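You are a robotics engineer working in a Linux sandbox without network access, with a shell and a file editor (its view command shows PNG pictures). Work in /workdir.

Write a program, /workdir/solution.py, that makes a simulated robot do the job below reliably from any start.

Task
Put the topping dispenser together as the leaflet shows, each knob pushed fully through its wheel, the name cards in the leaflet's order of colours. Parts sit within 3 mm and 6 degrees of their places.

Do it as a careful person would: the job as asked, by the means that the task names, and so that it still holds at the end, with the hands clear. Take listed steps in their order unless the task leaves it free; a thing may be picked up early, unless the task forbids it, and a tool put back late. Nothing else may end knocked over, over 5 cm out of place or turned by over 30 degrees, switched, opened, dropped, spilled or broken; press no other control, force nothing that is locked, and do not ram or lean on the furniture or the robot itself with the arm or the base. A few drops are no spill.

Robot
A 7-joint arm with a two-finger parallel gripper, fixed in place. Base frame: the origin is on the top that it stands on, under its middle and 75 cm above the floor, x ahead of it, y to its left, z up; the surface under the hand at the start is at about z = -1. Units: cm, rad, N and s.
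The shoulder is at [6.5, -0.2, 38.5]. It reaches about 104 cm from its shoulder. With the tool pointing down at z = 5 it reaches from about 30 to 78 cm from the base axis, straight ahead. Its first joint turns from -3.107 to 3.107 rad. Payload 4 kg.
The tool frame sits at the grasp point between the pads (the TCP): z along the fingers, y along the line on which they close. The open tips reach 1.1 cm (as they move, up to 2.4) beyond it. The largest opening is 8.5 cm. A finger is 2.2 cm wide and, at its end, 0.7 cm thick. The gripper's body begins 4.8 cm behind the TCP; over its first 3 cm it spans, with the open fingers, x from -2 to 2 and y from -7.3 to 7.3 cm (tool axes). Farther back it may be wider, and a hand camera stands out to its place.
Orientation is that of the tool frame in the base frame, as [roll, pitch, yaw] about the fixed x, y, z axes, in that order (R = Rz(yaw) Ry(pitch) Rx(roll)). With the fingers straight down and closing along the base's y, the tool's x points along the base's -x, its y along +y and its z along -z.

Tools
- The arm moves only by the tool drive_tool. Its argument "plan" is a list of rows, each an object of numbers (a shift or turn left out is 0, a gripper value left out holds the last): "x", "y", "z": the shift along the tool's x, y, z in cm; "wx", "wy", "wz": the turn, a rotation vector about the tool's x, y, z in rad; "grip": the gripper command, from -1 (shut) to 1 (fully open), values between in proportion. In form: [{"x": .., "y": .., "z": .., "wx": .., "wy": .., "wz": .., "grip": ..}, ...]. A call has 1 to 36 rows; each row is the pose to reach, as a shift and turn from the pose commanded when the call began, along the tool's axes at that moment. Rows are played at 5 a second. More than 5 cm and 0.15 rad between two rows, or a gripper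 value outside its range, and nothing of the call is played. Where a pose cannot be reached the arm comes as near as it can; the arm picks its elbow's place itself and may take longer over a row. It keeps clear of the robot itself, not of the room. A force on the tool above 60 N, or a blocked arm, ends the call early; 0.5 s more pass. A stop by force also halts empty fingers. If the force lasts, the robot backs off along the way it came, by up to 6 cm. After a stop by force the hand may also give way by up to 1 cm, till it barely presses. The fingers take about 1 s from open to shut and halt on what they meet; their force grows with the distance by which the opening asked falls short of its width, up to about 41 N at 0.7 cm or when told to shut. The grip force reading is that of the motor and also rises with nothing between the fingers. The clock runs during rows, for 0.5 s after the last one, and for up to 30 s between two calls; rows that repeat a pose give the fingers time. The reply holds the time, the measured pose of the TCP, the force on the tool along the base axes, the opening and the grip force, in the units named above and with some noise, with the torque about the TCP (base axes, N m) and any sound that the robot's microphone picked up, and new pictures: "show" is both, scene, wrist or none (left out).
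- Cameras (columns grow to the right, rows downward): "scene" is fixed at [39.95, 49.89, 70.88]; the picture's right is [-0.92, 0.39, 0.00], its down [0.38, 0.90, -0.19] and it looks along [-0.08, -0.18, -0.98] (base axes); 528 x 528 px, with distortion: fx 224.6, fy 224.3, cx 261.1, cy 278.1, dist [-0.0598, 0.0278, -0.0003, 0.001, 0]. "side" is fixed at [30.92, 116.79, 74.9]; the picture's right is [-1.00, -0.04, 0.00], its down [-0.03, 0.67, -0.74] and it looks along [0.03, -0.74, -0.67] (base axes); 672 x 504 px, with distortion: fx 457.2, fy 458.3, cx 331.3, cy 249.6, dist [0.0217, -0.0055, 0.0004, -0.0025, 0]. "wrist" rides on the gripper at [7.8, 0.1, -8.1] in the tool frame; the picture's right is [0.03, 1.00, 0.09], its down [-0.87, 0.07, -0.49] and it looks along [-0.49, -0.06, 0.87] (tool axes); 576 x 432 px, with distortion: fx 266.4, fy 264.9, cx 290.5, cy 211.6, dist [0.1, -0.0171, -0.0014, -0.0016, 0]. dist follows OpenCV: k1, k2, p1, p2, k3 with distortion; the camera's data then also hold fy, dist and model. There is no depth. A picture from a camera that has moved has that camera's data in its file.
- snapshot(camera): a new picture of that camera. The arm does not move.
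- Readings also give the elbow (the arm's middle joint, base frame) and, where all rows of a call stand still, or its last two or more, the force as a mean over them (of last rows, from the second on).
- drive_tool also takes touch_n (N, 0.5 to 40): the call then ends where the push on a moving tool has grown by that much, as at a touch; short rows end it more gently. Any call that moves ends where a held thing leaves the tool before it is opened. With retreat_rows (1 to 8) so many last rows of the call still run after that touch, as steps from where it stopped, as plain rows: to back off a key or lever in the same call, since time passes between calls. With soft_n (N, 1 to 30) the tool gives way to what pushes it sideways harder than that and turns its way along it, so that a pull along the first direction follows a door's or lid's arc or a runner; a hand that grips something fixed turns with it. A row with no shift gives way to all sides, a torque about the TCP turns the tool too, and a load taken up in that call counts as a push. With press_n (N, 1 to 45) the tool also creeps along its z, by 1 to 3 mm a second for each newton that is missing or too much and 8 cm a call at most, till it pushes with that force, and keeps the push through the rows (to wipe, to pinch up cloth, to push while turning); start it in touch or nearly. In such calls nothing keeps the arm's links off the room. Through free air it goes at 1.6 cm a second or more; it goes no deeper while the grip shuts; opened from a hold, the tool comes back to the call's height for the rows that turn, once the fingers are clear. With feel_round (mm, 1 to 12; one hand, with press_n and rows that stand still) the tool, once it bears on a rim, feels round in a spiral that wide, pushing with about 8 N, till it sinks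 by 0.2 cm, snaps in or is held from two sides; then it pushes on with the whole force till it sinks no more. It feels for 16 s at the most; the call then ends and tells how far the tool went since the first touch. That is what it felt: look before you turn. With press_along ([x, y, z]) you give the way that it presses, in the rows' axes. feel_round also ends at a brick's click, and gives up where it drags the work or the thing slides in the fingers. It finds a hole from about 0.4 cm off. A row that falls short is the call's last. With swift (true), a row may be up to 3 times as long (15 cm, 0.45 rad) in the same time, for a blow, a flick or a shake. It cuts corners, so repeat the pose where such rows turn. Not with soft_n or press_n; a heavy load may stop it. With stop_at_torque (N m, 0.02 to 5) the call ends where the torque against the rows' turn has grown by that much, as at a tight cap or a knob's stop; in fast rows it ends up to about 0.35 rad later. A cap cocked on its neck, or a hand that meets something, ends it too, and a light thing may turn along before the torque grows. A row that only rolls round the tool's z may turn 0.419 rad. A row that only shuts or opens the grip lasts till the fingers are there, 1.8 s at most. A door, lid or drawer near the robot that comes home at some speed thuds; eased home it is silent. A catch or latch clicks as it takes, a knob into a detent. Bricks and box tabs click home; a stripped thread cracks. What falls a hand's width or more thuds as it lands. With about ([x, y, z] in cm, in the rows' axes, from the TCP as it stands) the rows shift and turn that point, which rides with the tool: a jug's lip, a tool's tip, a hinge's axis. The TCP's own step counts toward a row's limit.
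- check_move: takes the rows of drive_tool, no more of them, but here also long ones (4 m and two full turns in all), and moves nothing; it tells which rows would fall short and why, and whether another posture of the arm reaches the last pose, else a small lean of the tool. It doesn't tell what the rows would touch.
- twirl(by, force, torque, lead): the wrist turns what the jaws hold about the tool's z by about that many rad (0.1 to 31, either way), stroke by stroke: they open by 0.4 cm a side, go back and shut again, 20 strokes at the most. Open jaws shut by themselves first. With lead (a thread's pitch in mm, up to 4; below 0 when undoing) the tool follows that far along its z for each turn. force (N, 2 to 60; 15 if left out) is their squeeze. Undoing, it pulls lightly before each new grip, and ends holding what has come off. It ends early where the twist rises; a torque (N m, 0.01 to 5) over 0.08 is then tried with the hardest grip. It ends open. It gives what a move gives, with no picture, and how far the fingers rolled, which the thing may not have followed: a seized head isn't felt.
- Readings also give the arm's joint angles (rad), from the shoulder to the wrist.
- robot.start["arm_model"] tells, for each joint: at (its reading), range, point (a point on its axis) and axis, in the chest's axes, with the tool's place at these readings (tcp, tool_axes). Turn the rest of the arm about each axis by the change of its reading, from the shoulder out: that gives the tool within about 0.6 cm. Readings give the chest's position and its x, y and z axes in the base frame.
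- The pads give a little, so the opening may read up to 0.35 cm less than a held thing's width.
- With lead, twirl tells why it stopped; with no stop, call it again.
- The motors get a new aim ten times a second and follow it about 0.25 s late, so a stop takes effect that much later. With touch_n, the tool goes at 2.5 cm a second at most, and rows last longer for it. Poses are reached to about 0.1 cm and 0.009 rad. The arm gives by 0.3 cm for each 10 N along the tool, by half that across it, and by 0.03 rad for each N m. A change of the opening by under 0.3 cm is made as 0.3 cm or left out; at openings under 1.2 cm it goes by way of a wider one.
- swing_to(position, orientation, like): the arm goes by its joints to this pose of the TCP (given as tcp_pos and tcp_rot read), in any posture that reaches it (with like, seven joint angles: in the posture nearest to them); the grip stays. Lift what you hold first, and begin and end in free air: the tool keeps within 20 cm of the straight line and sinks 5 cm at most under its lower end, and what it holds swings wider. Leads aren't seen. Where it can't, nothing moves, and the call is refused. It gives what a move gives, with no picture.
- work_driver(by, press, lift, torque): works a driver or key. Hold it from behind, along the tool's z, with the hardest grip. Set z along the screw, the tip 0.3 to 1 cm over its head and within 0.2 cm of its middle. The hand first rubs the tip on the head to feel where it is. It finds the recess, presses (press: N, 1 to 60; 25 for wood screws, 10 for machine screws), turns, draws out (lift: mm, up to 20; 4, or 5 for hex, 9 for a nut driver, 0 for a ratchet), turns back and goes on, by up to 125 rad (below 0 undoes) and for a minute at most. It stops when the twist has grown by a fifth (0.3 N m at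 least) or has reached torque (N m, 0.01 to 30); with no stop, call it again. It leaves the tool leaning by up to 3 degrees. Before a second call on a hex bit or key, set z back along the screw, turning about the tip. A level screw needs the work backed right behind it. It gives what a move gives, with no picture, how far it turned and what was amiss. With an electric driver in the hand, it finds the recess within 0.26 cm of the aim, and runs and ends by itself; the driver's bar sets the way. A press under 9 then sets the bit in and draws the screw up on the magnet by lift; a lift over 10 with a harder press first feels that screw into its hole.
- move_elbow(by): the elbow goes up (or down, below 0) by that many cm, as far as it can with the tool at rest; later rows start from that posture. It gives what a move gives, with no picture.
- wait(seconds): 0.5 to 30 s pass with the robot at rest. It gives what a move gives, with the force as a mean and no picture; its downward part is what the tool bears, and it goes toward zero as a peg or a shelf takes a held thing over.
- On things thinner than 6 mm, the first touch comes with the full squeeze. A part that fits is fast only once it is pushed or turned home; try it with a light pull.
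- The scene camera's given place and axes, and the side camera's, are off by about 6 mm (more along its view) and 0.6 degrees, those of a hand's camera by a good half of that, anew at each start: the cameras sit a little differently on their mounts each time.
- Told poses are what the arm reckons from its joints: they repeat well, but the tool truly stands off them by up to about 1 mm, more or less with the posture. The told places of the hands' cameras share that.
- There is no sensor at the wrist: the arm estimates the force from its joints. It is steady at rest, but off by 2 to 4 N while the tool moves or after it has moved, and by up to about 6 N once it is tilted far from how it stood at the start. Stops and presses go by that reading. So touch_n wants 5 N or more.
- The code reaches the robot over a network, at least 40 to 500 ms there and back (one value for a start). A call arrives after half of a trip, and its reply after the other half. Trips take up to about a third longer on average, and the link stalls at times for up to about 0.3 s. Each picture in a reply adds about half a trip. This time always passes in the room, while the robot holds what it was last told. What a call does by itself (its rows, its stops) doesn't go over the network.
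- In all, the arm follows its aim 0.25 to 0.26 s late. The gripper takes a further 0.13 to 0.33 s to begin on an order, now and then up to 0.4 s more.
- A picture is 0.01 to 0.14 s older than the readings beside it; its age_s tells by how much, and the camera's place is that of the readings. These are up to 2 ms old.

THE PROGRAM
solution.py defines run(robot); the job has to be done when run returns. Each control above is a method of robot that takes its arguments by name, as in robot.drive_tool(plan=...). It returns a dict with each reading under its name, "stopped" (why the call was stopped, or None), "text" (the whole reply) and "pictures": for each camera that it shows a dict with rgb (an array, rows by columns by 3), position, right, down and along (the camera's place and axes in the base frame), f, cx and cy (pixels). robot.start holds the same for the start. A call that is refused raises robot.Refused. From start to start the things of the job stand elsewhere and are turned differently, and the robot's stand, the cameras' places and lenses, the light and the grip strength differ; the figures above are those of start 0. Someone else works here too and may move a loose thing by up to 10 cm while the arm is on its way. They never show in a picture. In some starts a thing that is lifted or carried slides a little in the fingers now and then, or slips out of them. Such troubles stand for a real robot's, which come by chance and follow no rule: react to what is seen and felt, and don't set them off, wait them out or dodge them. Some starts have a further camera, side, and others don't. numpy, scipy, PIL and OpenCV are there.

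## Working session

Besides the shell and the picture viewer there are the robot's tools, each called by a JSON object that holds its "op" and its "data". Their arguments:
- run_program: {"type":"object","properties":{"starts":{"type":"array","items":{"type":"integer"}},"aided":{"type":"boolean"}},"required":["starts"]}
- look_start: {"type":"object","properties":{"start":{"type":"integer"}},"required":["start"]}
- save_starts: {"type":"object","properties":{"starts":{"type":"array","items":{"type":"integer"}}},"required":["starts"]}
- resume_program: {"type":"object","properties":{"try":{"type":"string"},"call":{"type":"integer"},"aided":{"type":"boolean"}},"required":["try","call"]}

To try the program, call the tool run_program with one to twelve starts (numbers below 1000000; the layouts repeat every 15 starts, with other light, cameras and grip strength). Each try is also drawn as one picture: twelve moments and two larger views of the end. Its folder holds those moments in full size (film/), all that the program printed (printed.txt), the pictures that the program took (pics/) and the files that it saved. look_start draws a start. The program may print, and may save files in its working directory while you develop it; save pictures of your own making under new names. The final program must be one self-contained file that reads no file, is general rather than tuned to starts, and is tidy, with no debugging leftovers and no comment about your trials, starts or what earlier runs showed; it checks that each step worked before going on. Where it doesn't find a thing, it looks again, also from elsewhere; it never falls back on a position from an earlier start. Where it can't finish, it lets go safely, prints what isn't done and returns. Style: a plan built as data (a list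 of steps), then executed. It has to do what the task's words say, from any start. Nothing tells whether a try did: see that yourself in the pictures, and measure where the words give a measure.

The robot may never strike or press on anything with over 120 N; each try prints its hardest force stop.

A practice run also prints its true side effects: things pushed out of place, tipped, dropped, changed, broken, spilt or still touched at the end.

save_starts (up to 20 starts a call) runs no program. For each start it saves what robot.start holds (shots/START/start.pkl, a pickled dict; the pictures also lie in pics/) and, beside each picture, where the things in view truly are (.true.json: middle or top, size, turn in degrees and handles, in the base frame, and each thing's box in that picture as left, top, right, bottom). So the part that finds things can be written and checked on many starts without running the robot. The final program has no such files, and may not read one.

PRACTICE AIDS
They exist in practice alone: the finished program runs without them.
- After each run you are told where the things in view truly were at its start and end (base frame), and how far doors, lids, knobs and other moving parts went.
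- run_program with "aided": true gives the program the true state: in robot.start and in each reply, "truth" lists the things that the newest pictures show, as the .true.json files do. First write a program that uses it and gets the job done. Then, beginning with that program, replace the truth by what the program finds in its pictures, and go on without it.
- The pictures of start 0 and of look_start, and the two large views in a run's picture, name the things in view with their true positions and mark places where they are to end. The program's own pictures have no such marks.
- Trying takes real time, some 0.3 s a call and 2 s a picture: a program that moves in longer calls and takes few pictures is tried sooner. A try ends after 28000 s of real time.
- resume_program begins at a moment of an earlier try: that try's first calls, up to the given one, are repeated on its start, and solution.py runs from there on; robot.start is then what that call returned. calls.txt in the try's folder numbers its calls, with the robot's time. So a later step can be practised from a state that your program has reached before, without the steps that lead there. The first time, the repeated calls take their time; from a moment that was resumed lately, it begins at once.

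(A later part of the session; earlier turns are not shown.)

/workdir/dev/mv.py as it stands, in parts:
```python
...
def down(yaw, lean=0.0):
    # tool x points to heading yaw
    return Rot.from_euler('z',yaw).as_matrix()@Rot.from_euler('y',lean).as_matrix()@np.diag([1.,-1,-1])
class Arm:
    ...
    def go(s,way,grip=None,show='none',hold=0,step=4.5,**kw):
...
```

{"op": "run_program", "data": {"starts": [0]}}

```text
start 0: the program ran to its end; ended at 26 s after 9 calls; force stops 0; side effects: none; picture: runs/003_start0/film.png
truly, at the start (base frame, cm): topping dispenser stand middle [27.9, 28.1, 3.3], turned 101.0 degrees; crumb catcher middle [40.9, 36.1, -0.2], turned 104.0 degrees; granola name card middle [22.5, 56.2, 1.1], turned 107.0 degrees; wheel chute middle [11.3, 48.4, 2.3], turned 77.0 degrees; portion wheel middle [39.1, 63.4, 1.1], turned 90.0 degrees; dispenser knob middle [28.0, 60.0, 1.3], turned 58.0 degrees; topping hopper middle [55.9, -3.0, 4.8], turned 91.0 degrees; hopper lid middle [48.1, 14.1, 0.7], turned 123.0 degrees; raisins name card middle [20.2, 63.5, 1.1], turned -73.0 degrees; wheel chute middle [8.5, 60.3, 2.3], turned 85.0 degrees; portion wheel middle [37.9, 70.3, 1.1], turned 115.0 degrees; dispenser knob middle [25.8, 66.4, 1.3], turned 98.0 degrees; topping hopper middle [42.0, -8.4, 4.8], turned 98.0 degrees; hopper lid middle [36.8, 2.7, 0.7], turned 76.0 degrees; almonds name card middle [17.9, 70.7, 1.1], turned 107.0 degrees; wheel chute middle [9.6, 72.6, 2.3], turned 130.0 degrees
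truly, at the end (base frame, cm): topping dispenser stand middle [27.9, 28.1, 3.3], turned 101.0 degrees; crumb catcher middle [40.9, 36.1, -0.2], turned 104.0 degrees; granola name card middle [22.5, 56.2, 1.1], turned 107.0 degrees; wheel chute middle [11.3, 48.4, 2.3], turned 77.0 degrees; portion wheel middle [39.1, 63.4, 1.1], turned 90.0 degrees; dispenser knob middle [28.0, 60.0, 1.3], turned 58.0 degrees; topping hopper middle [55.9, -3.0, 4.8], turned 91.0 degrees; hopper lid middle [48.1, 14.1, 0.7], turned 123.0 degrees; raisins name card middle [20.2, 63.5, 1.1], turned -73.0 degrees; wheel chute middle [8.5, 60.3, 2.3], turned 85.0 degrees; portion wheel middle [37.9, 70.3, 1.1], turned 115.0 degrees; dispenser knob middle [25.8, 66.4, 1.3], turned 98.0 degrees; topping hopper middle [42.0, -8.4, 4.8], turned 98.0 degrees; hopper lid middle [36.8, 2.7, 0.7], turned 76.0 degrees; almonds name card middle [17.9, 70.7, 1.1], turned 107.0 degrees; wheel chute middle [9.6, 72.6, 2.3], turned 130.0 degrees
8, -1.236, -2.929]
force: [-1.5, 1.6, 1.5]
mean force: [-1.31, 2.34, 1.63]
moment: [-0.25, -0.48, 0.3]
gripper_width: 8.51
grip_force: 0.0
joint angles: [0.902, 1.264, -0.548, 1.251, -0.485, 1.45, 2.318]
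elbow: [31.29, 31.01, 51.5]
joints allow a turn about the tool's z of: [5.76, -1.745]
chest position: [-0.0, 0.0, 38.48]
chest axes: [[1.0, 0.0, 0.0], [0.0, 1.0, 0.0], [0.0, 0.0, 1.0]]
want [-3.35135427 60.44473971 20.4537553 ] [-0.922192   -0.20279016 -0.32929934]
time: 18.9
tcp_pos: [-3.33, 60.44, 20.42]
tcp_rot: [-3.141, -1.237, -2.925]
force: [-0.5, 2.1, 1.5]
mean force: [-0.31, 2.83, 1.82]
moment: [-0.24, -0.34, 0.4]
gripper_width: 8.51
grip_force: 0.2
joint angles: [1.147, 1.471, -0.574, 0.625, -0.515, 1.679, 2.061]
elbow: [23.8, 37.9, 42.99]
joints allow a turn about the tool's z of: [5.236, -1.047]
chest position: [-0.0, 0.0, 38.48]
chest axes: [[1.0, 0.0, 0.0], [0.0, 1.0, 0.0], [0.0, 0.0, 1.0]]
want [-0.15263427 61.47289971 14.3109753 ] [-0.922192   -0.20279016 -0.32929934]
time: 20.9
tcp_pos: [-0.19, 61.48, 14.33]
tcp_rot: [3.14, -1.237, -2.923]
force: [-0.6, 1.0, 2.2]
mean force: [-0.25, 0.92, 2.04]
moment: [-0.21, -0.48, 0.19]
gripper_width: 8.51
grip_force: 0.1
joint angles: [1.187, 1.672, -0.56, 0.284, -0.496, 1.845, 2.054]
elbow: [22.29, 38.59, 34.58]
joints allow a turn about the tool's z of: [5.061, -1.047]
chest position: [-0.0, 0.0, 38.48]
chest axes: [[1.0, 0.0, 0.0], [0.0, 1.0, 0.0], [0.0, 0.0, 1.0]]
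want [ 3.82536573 49.09689971 14.3109753 ] [-0.922192   -0.20279016 -0.32929934]
time: 23.3
tcp_pos: [3.77, 49.04, 14.37]
tcp_rot: [-3.138, -1.236, -2.929]
force: [-0.5, 1.4, 1.5]
mean force: [-0.58, 0.58, 1.17]
moment: [-0.11, -0.42, 0.34]
gripper_width: 8.51
grip_force: 0.1
joint angles: [0.902, 1.405, -0.513, 1.093, -0.436, 1.511, 2.354]
elbow: [32.2, 32.11, 45.8]
joints allow a turn about the tool's z of: [5.76, -1.571]
chest position: [-0.0, 0.0, 38.48]
chest axes: [[1.0, 0.0, 0.0], [0.0, 1.0, 0.0], [0.0, 0.0, 1.0]]
want [ 7.80336573 36.72089971 14.3109753 ] [-0.922192   -0.20279016 -0.32929934]
time: 25.5
tcp_pos: [7.79, 36.76, 14.31]
tcp_rot: [-3.138, -1.236, -2.929]
force: [-0.6, 1.2, 2.4]
mean force: [-0.46, 0.52, 2.2]
moment: [-0.24, -0.37, 0.32]
gripper_width: 8.51
grip_force: 0.2
joint angles: [0.684, 1.293, -0.469, 1.48, -0.356, 1.382, 2.545]
elbow: [37.69, 25.09, 50.29]
joints allow a turn about the tool's z of: [6.283, -1.745]
chest position: [-0.0, 0.0, 38.48]
chest axes: [[1.0, 0.0, 0.0], [0.0, 1.0, 0.0], [0.0, 0.0, 1.0]]
```

```bash
cd /workdir && ls runs/003_start0 runs/003_start0/pics && head -20 runs/003_start0/printed.txt && cat > dev/mont.py <<'EOF'
import sys
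from PIL import Image
out=sys.argv[1]; cols=int(sys.argv[2]); sc=float(sys.argv[3]); fs=sys.argv[4:]
ims=[Image.open(f).convert('RGB') for f in fs]
ims=[i.resize((int(i.width*sc),int(i.height*sc)),Image.LANCZOS) for i in ims]
w=max(i.width for i in ims);h=max(i.height for i in ims)
W=Image.new('RGB',(w*cols,h*((len(ims)+cols-1)//cols)))
for k,i in enumerate(ims): W.paste(i,(w*(k%cols),h*(k//cols)))
W.save(out)
EOF
F=($(ls runs/003_start0/pics/*wrist.png)); echo ${F[@]}; python3 dev/mont.py v/a.png 2 1.5 ${F[@]:2:4};  python3 dev/mont.py v/b.png 2 1.5 ${F[@]:5:4}
```

```text
runs/003_start0:
calls.txt
film
film.png
pics
printed.txt
solution.py

runs/003_start0/pics:
000_scene.json
000_scene.png
000_side.json
000_side.png
000_wrist.json
000_wrist.png
002_wrist.json
002_wrist.png
004_wrist.json
004_wrist.png
006_wrist.json
006_wrist.png
007_wrist.json
007_wrist.png
008_wrist.json
008_wrist.png
010_wrist.json
010_wrist.png
011_wrist.json
011_wrist.png
012_wrist.json
012_wrist.png
/workdir/runs/003_start0 ['Refused', 'start']
time: 2.9
tcp_pos: [28.04, 43.1, 35.09]
tcp_rot: [-3.14, 0.003, 1.745]
force: [-0.5, -1.1, 0.2]
moment: [0.19, 0.02, -0.02]
gripper_width: 8.51
grip_force: 0.1
joint angles: [1.257, 0.464, 0.253, 1.442, -0.117, 1.255, 0.752]
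elbow: [12.4, 17.9, 75.98]
joints allow a turn about the tool's z of: [4.538, -3.316]
chest position: [-0.0, 0.0, 38.48]
chest axes: [[1.0, 0.0, 0.0], [0.0, 1.0, 0.0], [0.0, 0.0, 1.0]]
time: 6.1
tcp_pos: [28.03, 43.14, 35.1]
tcp_rot: [-3.138, 0.0, 0.314]
force: [-0.6, -1.1, -0.7]
moment: [0.06, -0.07, -0.05]
gripper_width: 8.51
grip_force: 0.1
runs/003_start0/pics/000_wrist.png runs/003_start0/pics/002_wrist.png runs/003_start0/pics/004_wrist.png runs/003_start0/pics/006_wrist.png runs/003_start0/pics/007_wrist.png runs/003_start0/pics/008_wrist.png runs/003_start0/pics/010_wrist.png runs/003_start0/pics/011_wrist.png runs/003_start0/pics/012_wrist.png
```

View /workdir/v/a.png

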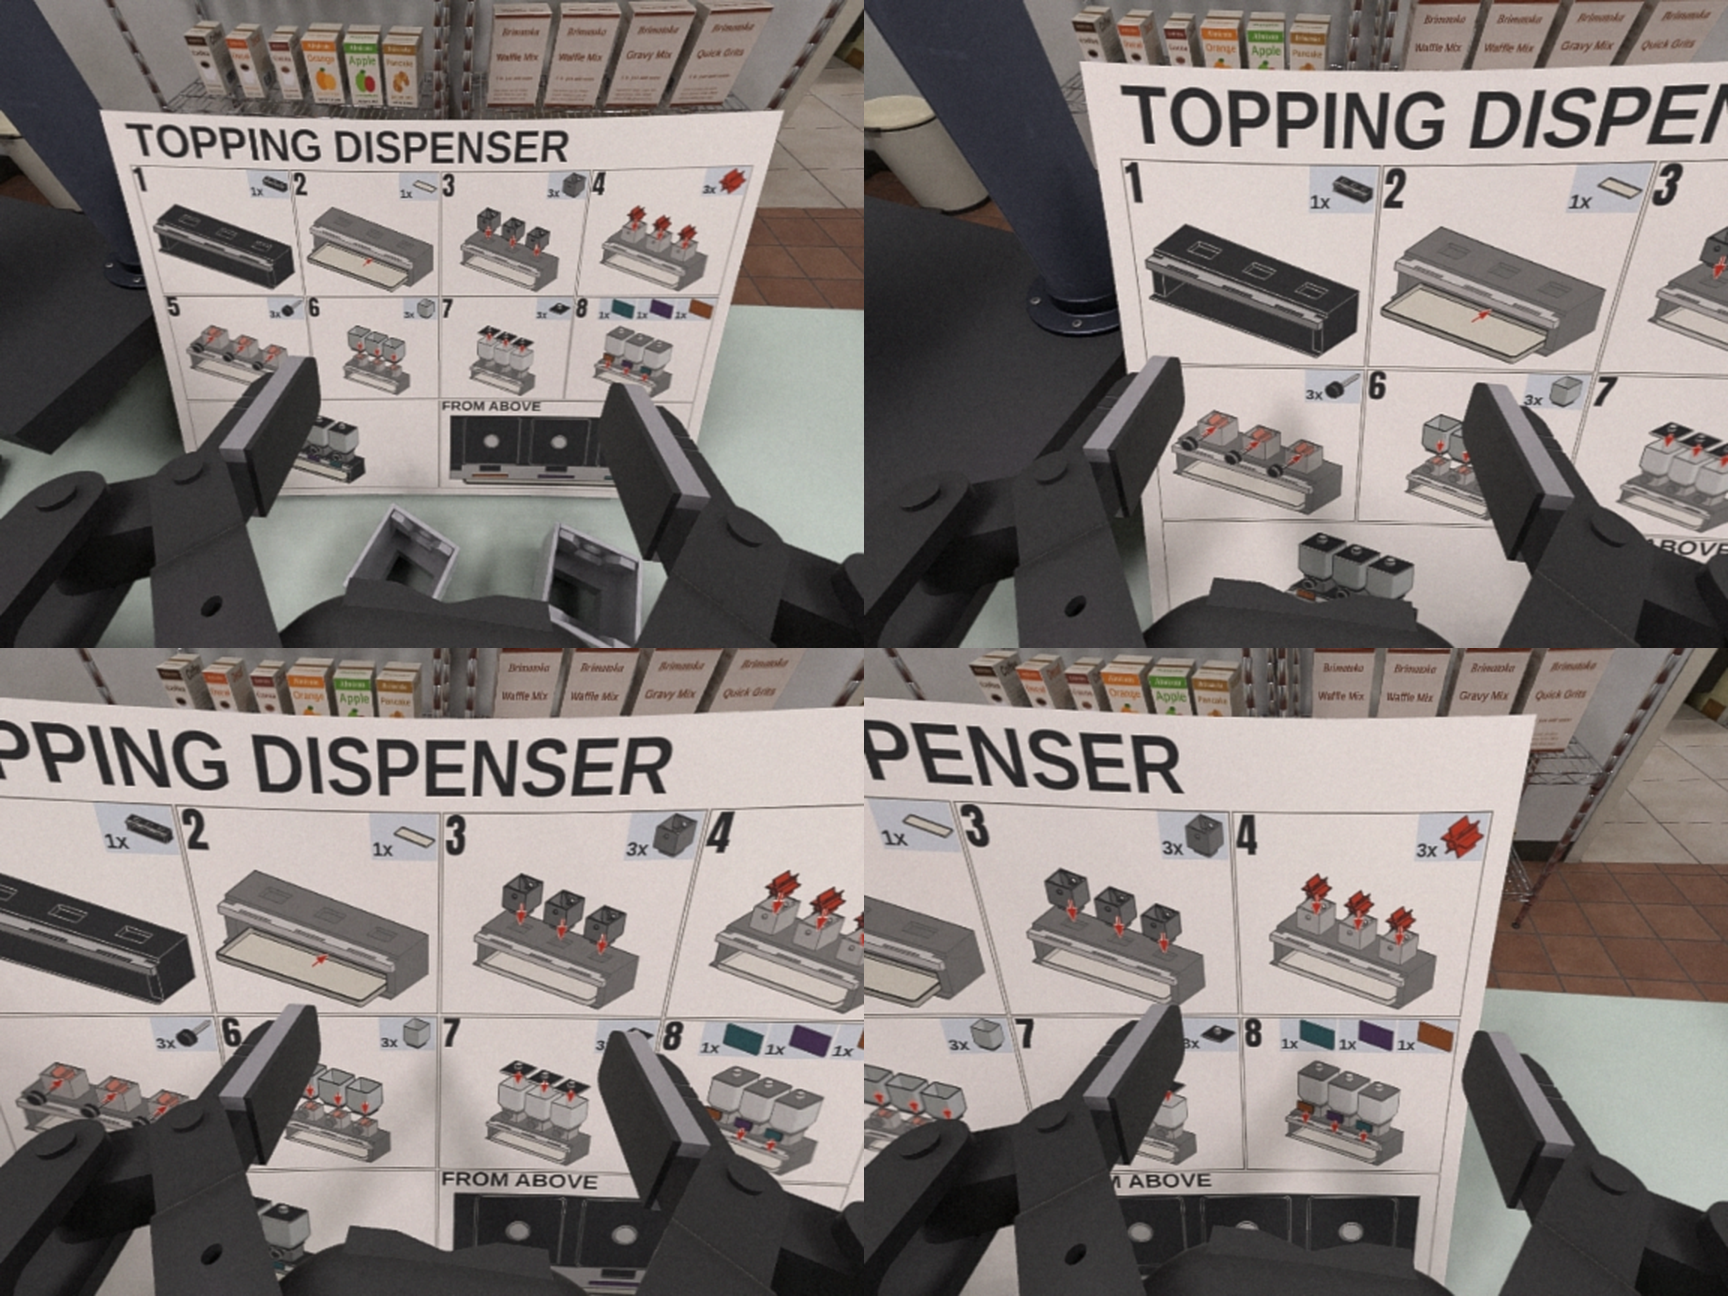

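```bash
cd /workdir && python3 dev/mont.py v/b.png 2 1.6 runs/003_start0/pics/01[012]_wrist.png runs/003_start0/pics/002_wrist.png; cat runs/003_start0/calls.txt | cut -c1-200
```

```text
1 2.9 s drive_tool
2 6.1 s drive_tool
3 12.1 s drive_tool
4 14.5 s drive_tool
5 16.6 s drive_tool
6 18.9 s drive_tool
7 20.9 s drive_tool
8 23.3 s drive_tool
9 25.5 s drive_tool
```

View /workdir/v/b.png

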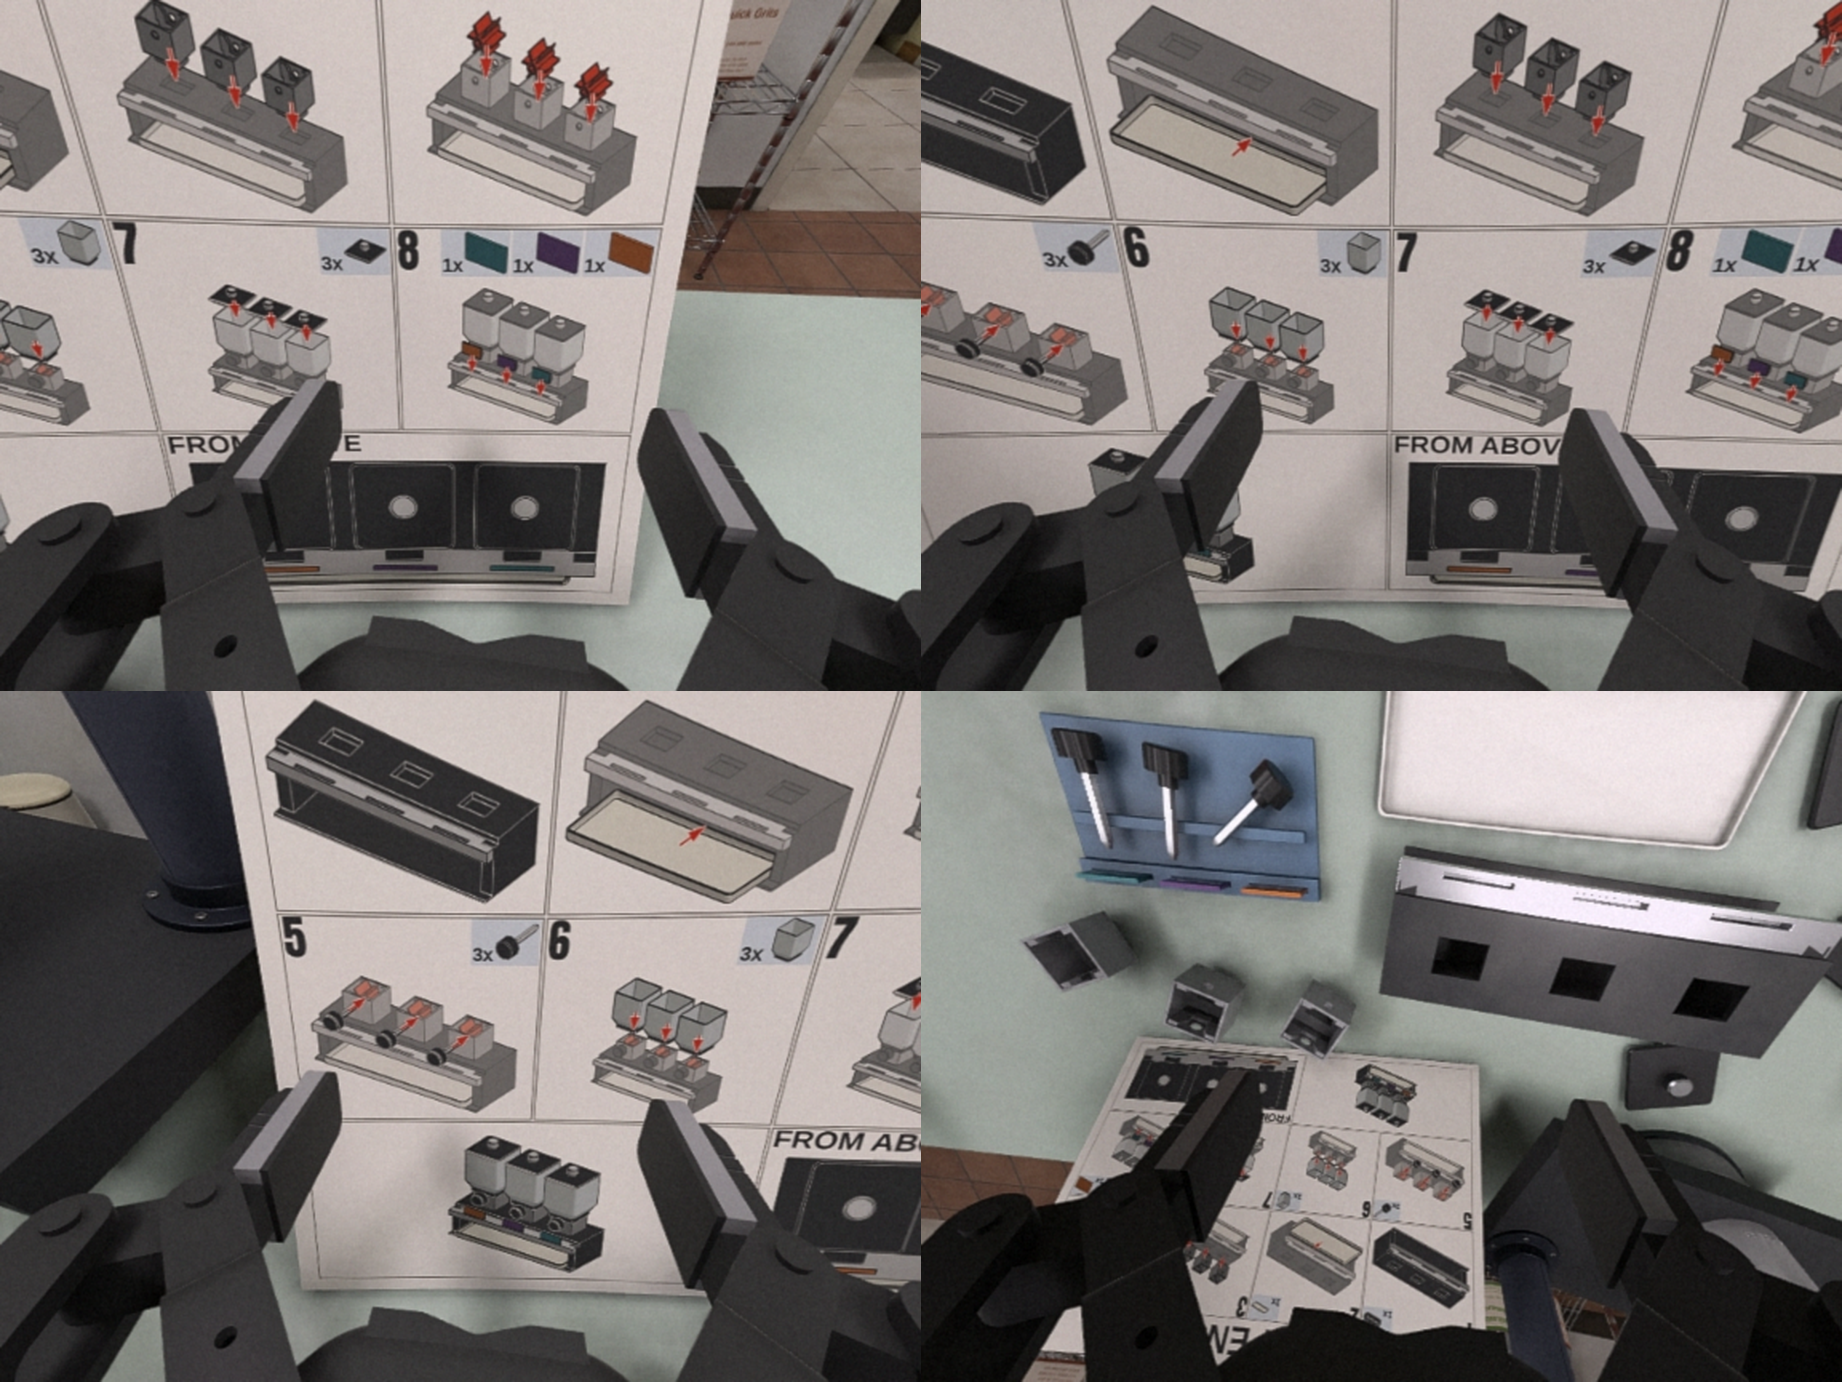

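```bash
cd /workdir && cat > solution.py <<'EOF'
import sys,os
sys.path.insert(0,'/workdir/dev')
from mv import *
def run(robot):
    a=Arm(robot)
    T=-0.8
    def shot(name,cam,head,lean,up=True):
        # camera position, heading of tool x, lean of tool (positive: fingers point to -heading)
        R=down(np.radians(head),np.radians(lean)); p=np.array(cam,float)-R@a.cp
        hz=max(p[2],16.)
        way=[]
        if up:
            way=[([a.p[0],a.p[1],max(a.p[2],hz)],None)]
            h0=np.arctan2(a.R[1,0],a.R[0,0]) if abs(a.R[2,0])<0.9 else np.arctan2(-a.R[1,2],-a.R[0,2])
            h0=(h0+0.8)%(2*np.pi)-0.8
            h1=np.radians(head)
            if abs(h1-h0)>2: way.append((((way[0][0]+np.array([p[0],p[1],hz]))/2),down((h0+h1)/2)))
            way.append(([p[0],p[1],hz],R))
        way.append((p,R))
        o=a.go(way,show='wrist',hold=2)
        print(name,np.round(p,1),o['tcp_pos'],o['joint angles'],o['stopped'])
    a.go([(a.p+[15,0,0],None)],grip=1)
    # chute at 51.6,49.6
    shot('chute top',[51.6,49.6,17],180,-15)
    shot('chute a',[45,49.6,16],180,0,False)
    shot('chute b',[51.6,56,16.5],90,0)
    shot('chute c',[59,49.6,16],0,0)
    shot('chute d',[64,49.6,13],0,25,False)
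    shot('chute e',[51.6,62,13],90,25)
    # wheel at 25.1,59.7
    shot('wheel top',[25.1,59.7,13],0,-10)
    shot('wheel end',[38,60.3,9.5],3,35)
    shot('wheel side',[25,72,11],93,30)
    # knobs
    shot('knob top',[39.3,47.6,13],0,-10)
    shot('knob top2',[39.3,39,13],0,-10,False)
    shot('knob side',[39.3,68,12],90,35)
    shot('knob tip',[27,52,15],180,15)
    shot('card',[47,47,14],6,25)
    # stand
    shot('stand top',[32.8,15.6,38],-9,-20)
    shot('stand top',[33,15.6,20],-9,-15,False)
    shot('stand top',[35.5,27,20],-9,-15,False)
    shot('stand top',[31,3,20],-9,-15,False)
    shot('stand front',[62,11,14],-9,40)
    shot('stand front',[55,25,10],-9,45,False)
    shot('stand front',[53,3,10],-9,45,False)
    shot('stand side',[42,42,19],81,20)
    shot('tray',[49.2,14.8,30],1,-20)
    shot('tray',[49.2,28,12],90,-10)
    # lid 48.9,-7
    shot('lid',[48.9,-7,16],90,-10)
    shot('lid',[48.9,10,11],90,30,False)
    shot('hopper',[48.6,-24.5,27],62,-10)
    shot('hopper',[35.4,-22.5,27],87,-10)
    shot('hopper',[36.5,-5,18],87,25)
    shot('hopper',[50,0,10],87,45)
EOF
```

```text
(no output)
```

{"op": "run_program", "data": {"starts": [7]}}

```text
start 7: the program ran to its end; ended at 110 s after 31 calls; force stops 0; side effects: none; picture: runs/004_start7/film.png
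truly, at the start (base frame, cm): topping dispenser stand middle [32.8, 15.6, 3.5], turned 81.0 degrees; crumb catcher middle [49.2, 14.8, 0.0], turned 91.0 degrees; granola name card middle [31.9, 54.5, 1.3], turned -84.0 degrees; wheel chute middle [51.6, 49.6, 2.5], turned 91.0 degrees; portion wheel middle [25.1, 59.7, 1.2], turned 93.0 degrees; dispenser knob middle [39.6, 39.0, 1.4], turned 106.0 degrees; topping hopper middle [48.6, -24.5, 4.9], turned 62.0 degrees; hopper lid middle [48.9, -7.0, 0.8], turned 98.0 degrees; raisins name card middle [33.5, 39.3, 1.3], turned -83.0 degrees; wheel chute middle [25.1, 47.9, 2.5], turned 95.0 degrees; portion wheel middle [26.7, 40.4, 1.2], turned 91.0 degrees; dispenser knob middle [39.3, 47.6, 1.4], turned 96.0 degrees; topping hopper middle [35.4, -22.5, 4.9], turned 87.0 degrees; hopper lid middle [36.2, -8.2, 0.8], turned 93.0 degrees; almonds name card middle [32.7, 46.9, 1.3], turned -84.0 degrees; wheel chute middle [51.6, 40.6, 2.5], turned 79.0 degrees
truly, at the end (base frame, cm): topping dispenser stand middle [32.8, 12.8, 3.5], turned 79.0 degrees; crumb catcher middle [49.2, 14.8, 0.0], turned 91.0 degrees; granola name card middle [29.4, 48.0, 1.7], turned -71.0 degrees; wheel chute middle [51.6, 49.6, 2.5], turned 91.0 degrees; portion wheel middle [25.1, 59.7, 1.2], turned 93.0 degrees; dispenser knob middle [40.6, 34.1, 1.4], turned 121.0 degrees; topping hopper middle [48.6, -24.5, 4.9], turned 62.0 degrees; hopper lid middle [48.9, -7.0, 0.8], turned 98.0 degrees; raisins name card middle [34.7, 33.7, 1.3], turned -69.0 degrees; wheel chute middle [25.1, 47.9, 2.5], turned 95.0 degrees; portion wheel middle [26.7, 40.4, 1.2], turned 91.0 degrees; dispenser knob middle [38.1, 42.6, 1.4], turned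 111.0 degrees; topping hopper middle [35.4, -22.5, 4.9], turned 87.0 degrees; hopper lid middle [36.3, -9.2, 0.8], turned 98.0 degrees; almonds name card middle [32.1, 40.8, 1.3], turned -69.0 degrees; wheel chute middle [51.6, 40.6, 2.5], turned 79.0 degrees
.771] None
wheel top [18.9 60.   3.4] [18.79, 59.86, 3.57] [1.801, 1.243, 0.766, 1.25, -0.728, 0.89, -0.998] None
wheel end [26.8 60.   7.1] [26.79, 60.0, 7.13] [1.073, 1.503, 0.435, 0.374, -0.906, 1.714, -0.833] None
wheel side [25.3 61.1  7.7] [26.62, 59.93, 15.99] [1.033, 1.51, 0.457, 0.037, -0.944, 1.981, -0.948] None
knob top [33.1 47.9  3.4] [33.38, 48.22, 3.98] [1.529, 1.107, 0.674, 1.592, -0.806, 0.614, -0.522] None
knob top2 [33.1 39.3  3.4] [32.96, 39.35, 3.43] [1.449, 1.018, 0.574, 1.847, -0.84, 0.428, -0.353] None
knob side [39.  56.8  9.6] [37.49, 52.0, 15.55] [1.11, 1.482, 0.487, 0.037, -0.311, 2.049, 0.127] None
knob tip [36.7 51.7  9. ] [36.69, 51.72, 9.05] [1.203, 0.981, 0.091, 1.408, 0.258, 0.665, 1.787] None
card [36.4 46.2  9.7] [36.36, 46.25, 9.7] [1.028, 1.182, 0.48, 1.037, -0.703, 1.431, -0.38] None
stand top [28.4 16.6 27.5] [28.45, 16.52, 27.48] [0.794, 0.038, -0.185, 2.396, 0.557, 0.63, -1.576] None
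stand top [27.7 16.7  9.9] [28.05, 16.77, 14.31] [0.103, 1.222, -1.497, 2.531, 1.522, 1.513, -2.777] None
stand top [30.2 28.1  9.9] [30.19, 28.1, 9.94] [0.274, 1.354, -1.372, 2.204, 1.639, 1.51, -2.621] None
stand top [25.7  4.1  9.9] [28.17, 17.23, 9.91] [0.108, 1.484, -1.496, 2.531, 1.669, 1.7, -2.798] None
stand front [50.8 13.  12.6] [50.9, 13.05, 12.63] [-0.225, 1.58, -1.457, 0.937, 0.963, 1.918, -0.937] None
stand front [43.8 27.   9.6] [43.7, 27.08, 9.71] [-0.021, 1.606, -1.34, 1.002, 0.775, 1.717, -1.101] None
stand front [41.8  5.   9.6] [41.7, 5.0, 9.63] [-0.492, 1.567, -1.29, 1.319, 0.853, 1.766, -0.949] None
stand side [40.1 32.  13.8] [40.21, 32.01, 13.77] [0.316, 1.349, -1.328, 1.405, 1.216, 1.716, -0.253] None
tray [44.7 15.  19.5] [44.63, 15.01, 19.57] [-0.342, 0.904, -1.309, 2.224, 1.527, 1.066, -1.852] None
tray [48.9 21.8  2.4] [48.93, 21.71, 2.34] [-0.302, 1.484, -1.239, 1.778, 1.525, 1.052, 0.12] None
lid [ 48.6 -13.2   6.4] [48.7, -13.24, 6.53] [-1.091, 1.491, -1.389, 1.768, 1.388, 1.276, 0.939] None
lid [48.6 -0.9  7.7] [48.64, -0.87, 7.77] [-0.269, 1.262, -1.012, 1.819, 1.449, 1.487, 0.147] None
hopper [ 45.4 -29.9  17.4] [45.41, -29.96, 17.4] [-1.391, 1.264, -1.422, 1.581, 1.115, 1.325, 0.965] None
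hopper [ 34.8 -28.7  17.4] [34.82, -28.66, 17.42] [-1.595, 1.279, -1.513, 1.813, 1.133, 1.407, 1.358] None
hopper [ 35.7 -15.6  13.7] [35.7, -15.56, 13.79] [-0.707, 0.857, -0.89, 2.302, 1.44, 1.077, 0.222] None
hopper [ 49.1 -11.4   9.6] [49.17, -11.43, 9.65] [-0.201, 1.155, -0.679, 1.796, 1.405, 1.433, 0.195] None
```

View /workdir/runs/004_start7/film.png

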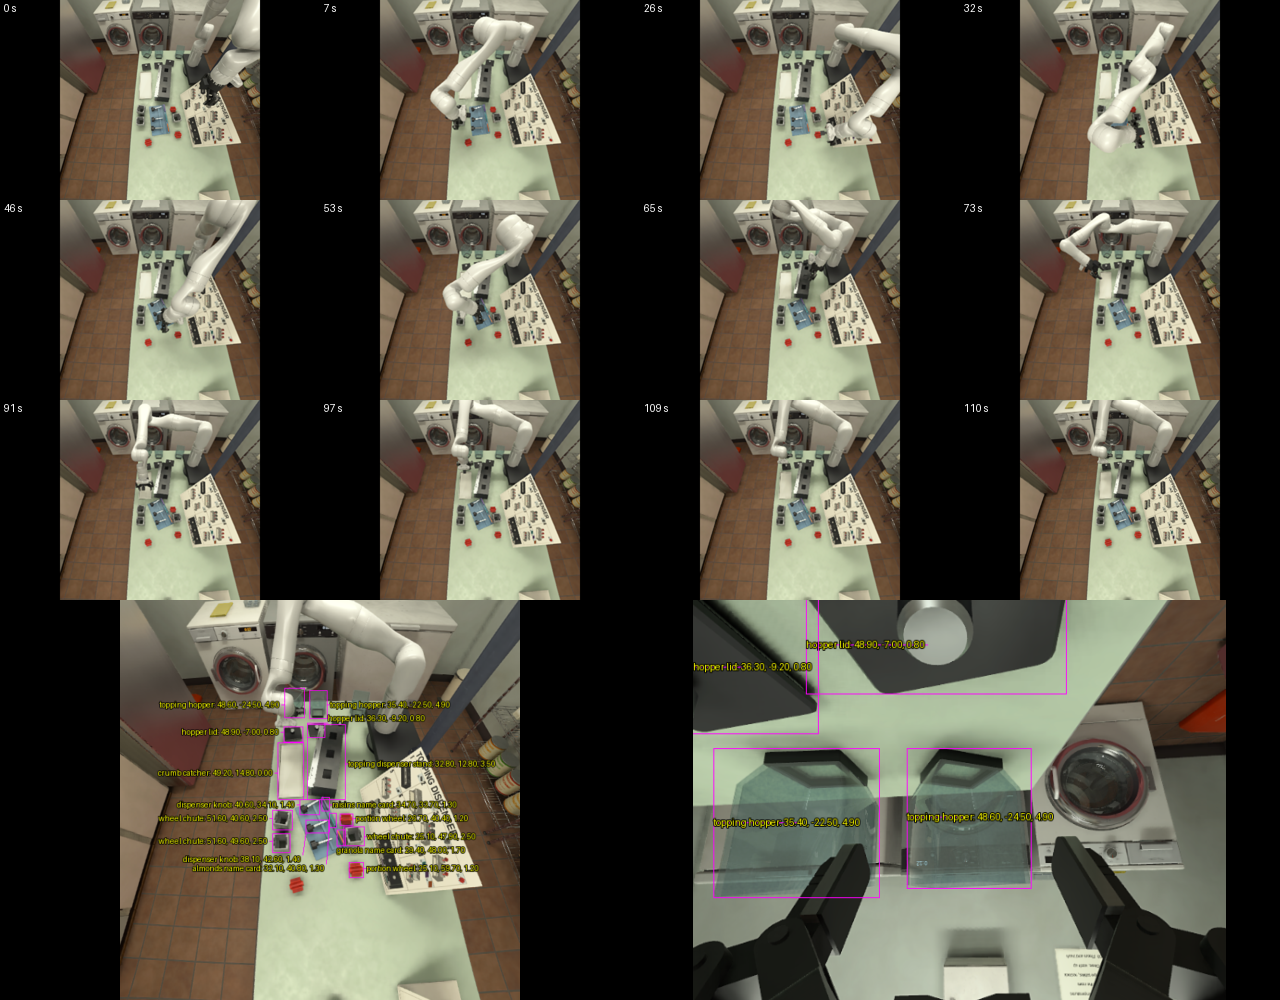

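```bash
cd /workdir && head -8 runs/004_start7/printed.txt; F=($(ls runs/004_start7/pics/*wrist.png)); echo ${#F[@]}; echo ${F[@]} | sed 's#runs/004_start7/pics/##g'; python3 dev/mont.py v/a.png 3 1.1 ${F[@]:1:9};  python3 dev/mont.py v/b.png 3 1.1 ${F[@]:10:9}; python3 dev/mont.py v/c.png 3 1.1 ${F[@]:19:12}
```

```text
chute top [57.  49.3  6.9] [53.56, 48.53, 17.79] [0.723, 1.426, -0.094, 0.04, -0.065, 1.838, 2.386] None
chute a [52.8 49.3  7.7] [52.83, 49.28, 7.66] [0.799, 1.236, -0.021, 0.787, 0.017, 1.119, 2.327] None
chute b [51.3 48.2  8.2] [51.41, 48.21, 8.15] [0.906, 1.18, 0.246, 0.92, -0.26, 1.066, 0.883] None
chute c [51.2 49.9  7.7] [51.1, 49.85, 7.68] [1.018, 1.243, 0.529, 0.859, -0.55, 1.148, -0.581] None
chute d [53.4 49.9  8.7] [52.42, 49.82, 8.28] [0.75, 1.552, 0.473, 0.037, -0.644, 1.742, -0.754] None
chute e [51.3 51.4  8.7] [52.26, 49.74, 15.95] [0.757, 1.445, 0.663, 0.035, -0.833, 1.843, -0.771] None
wheel top [18.9 60.   3.4] [18.79, 59.86, 3.57] [1.801, 1.243, 0.766, 1.25, -0.728, 0.89, -0.998] None
wheel end [26.8 60.   7.1] [26.79, 60.0, 7.13] [1.073, 1.503, 0.435, 0.374, -0.906, 1.714, -0.833] None
31
000_wrist.png 002_wrist.png 003_wrist.png 005_wrist.png 006_wrist.png 008_wrist.png 009_wrist.png 010_wrist.png 012_wrist.png 013_wrist.png 015_wrist.png 016_wrist.png 018_wrist.png 019_wrist.png 021_wrist.png 023_wrist.png 025_wrist.png 027_wrist.png 028_wrist.png 029_wrist.png 031_wrist.png 032_wrist.png 033_wrist.png 035_wrist.png 036_wrist.png 038_wrist.png 039_wrist.png 041_wrist.png 042_wrist.png 044_wrist.png 045_wrist.png
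```

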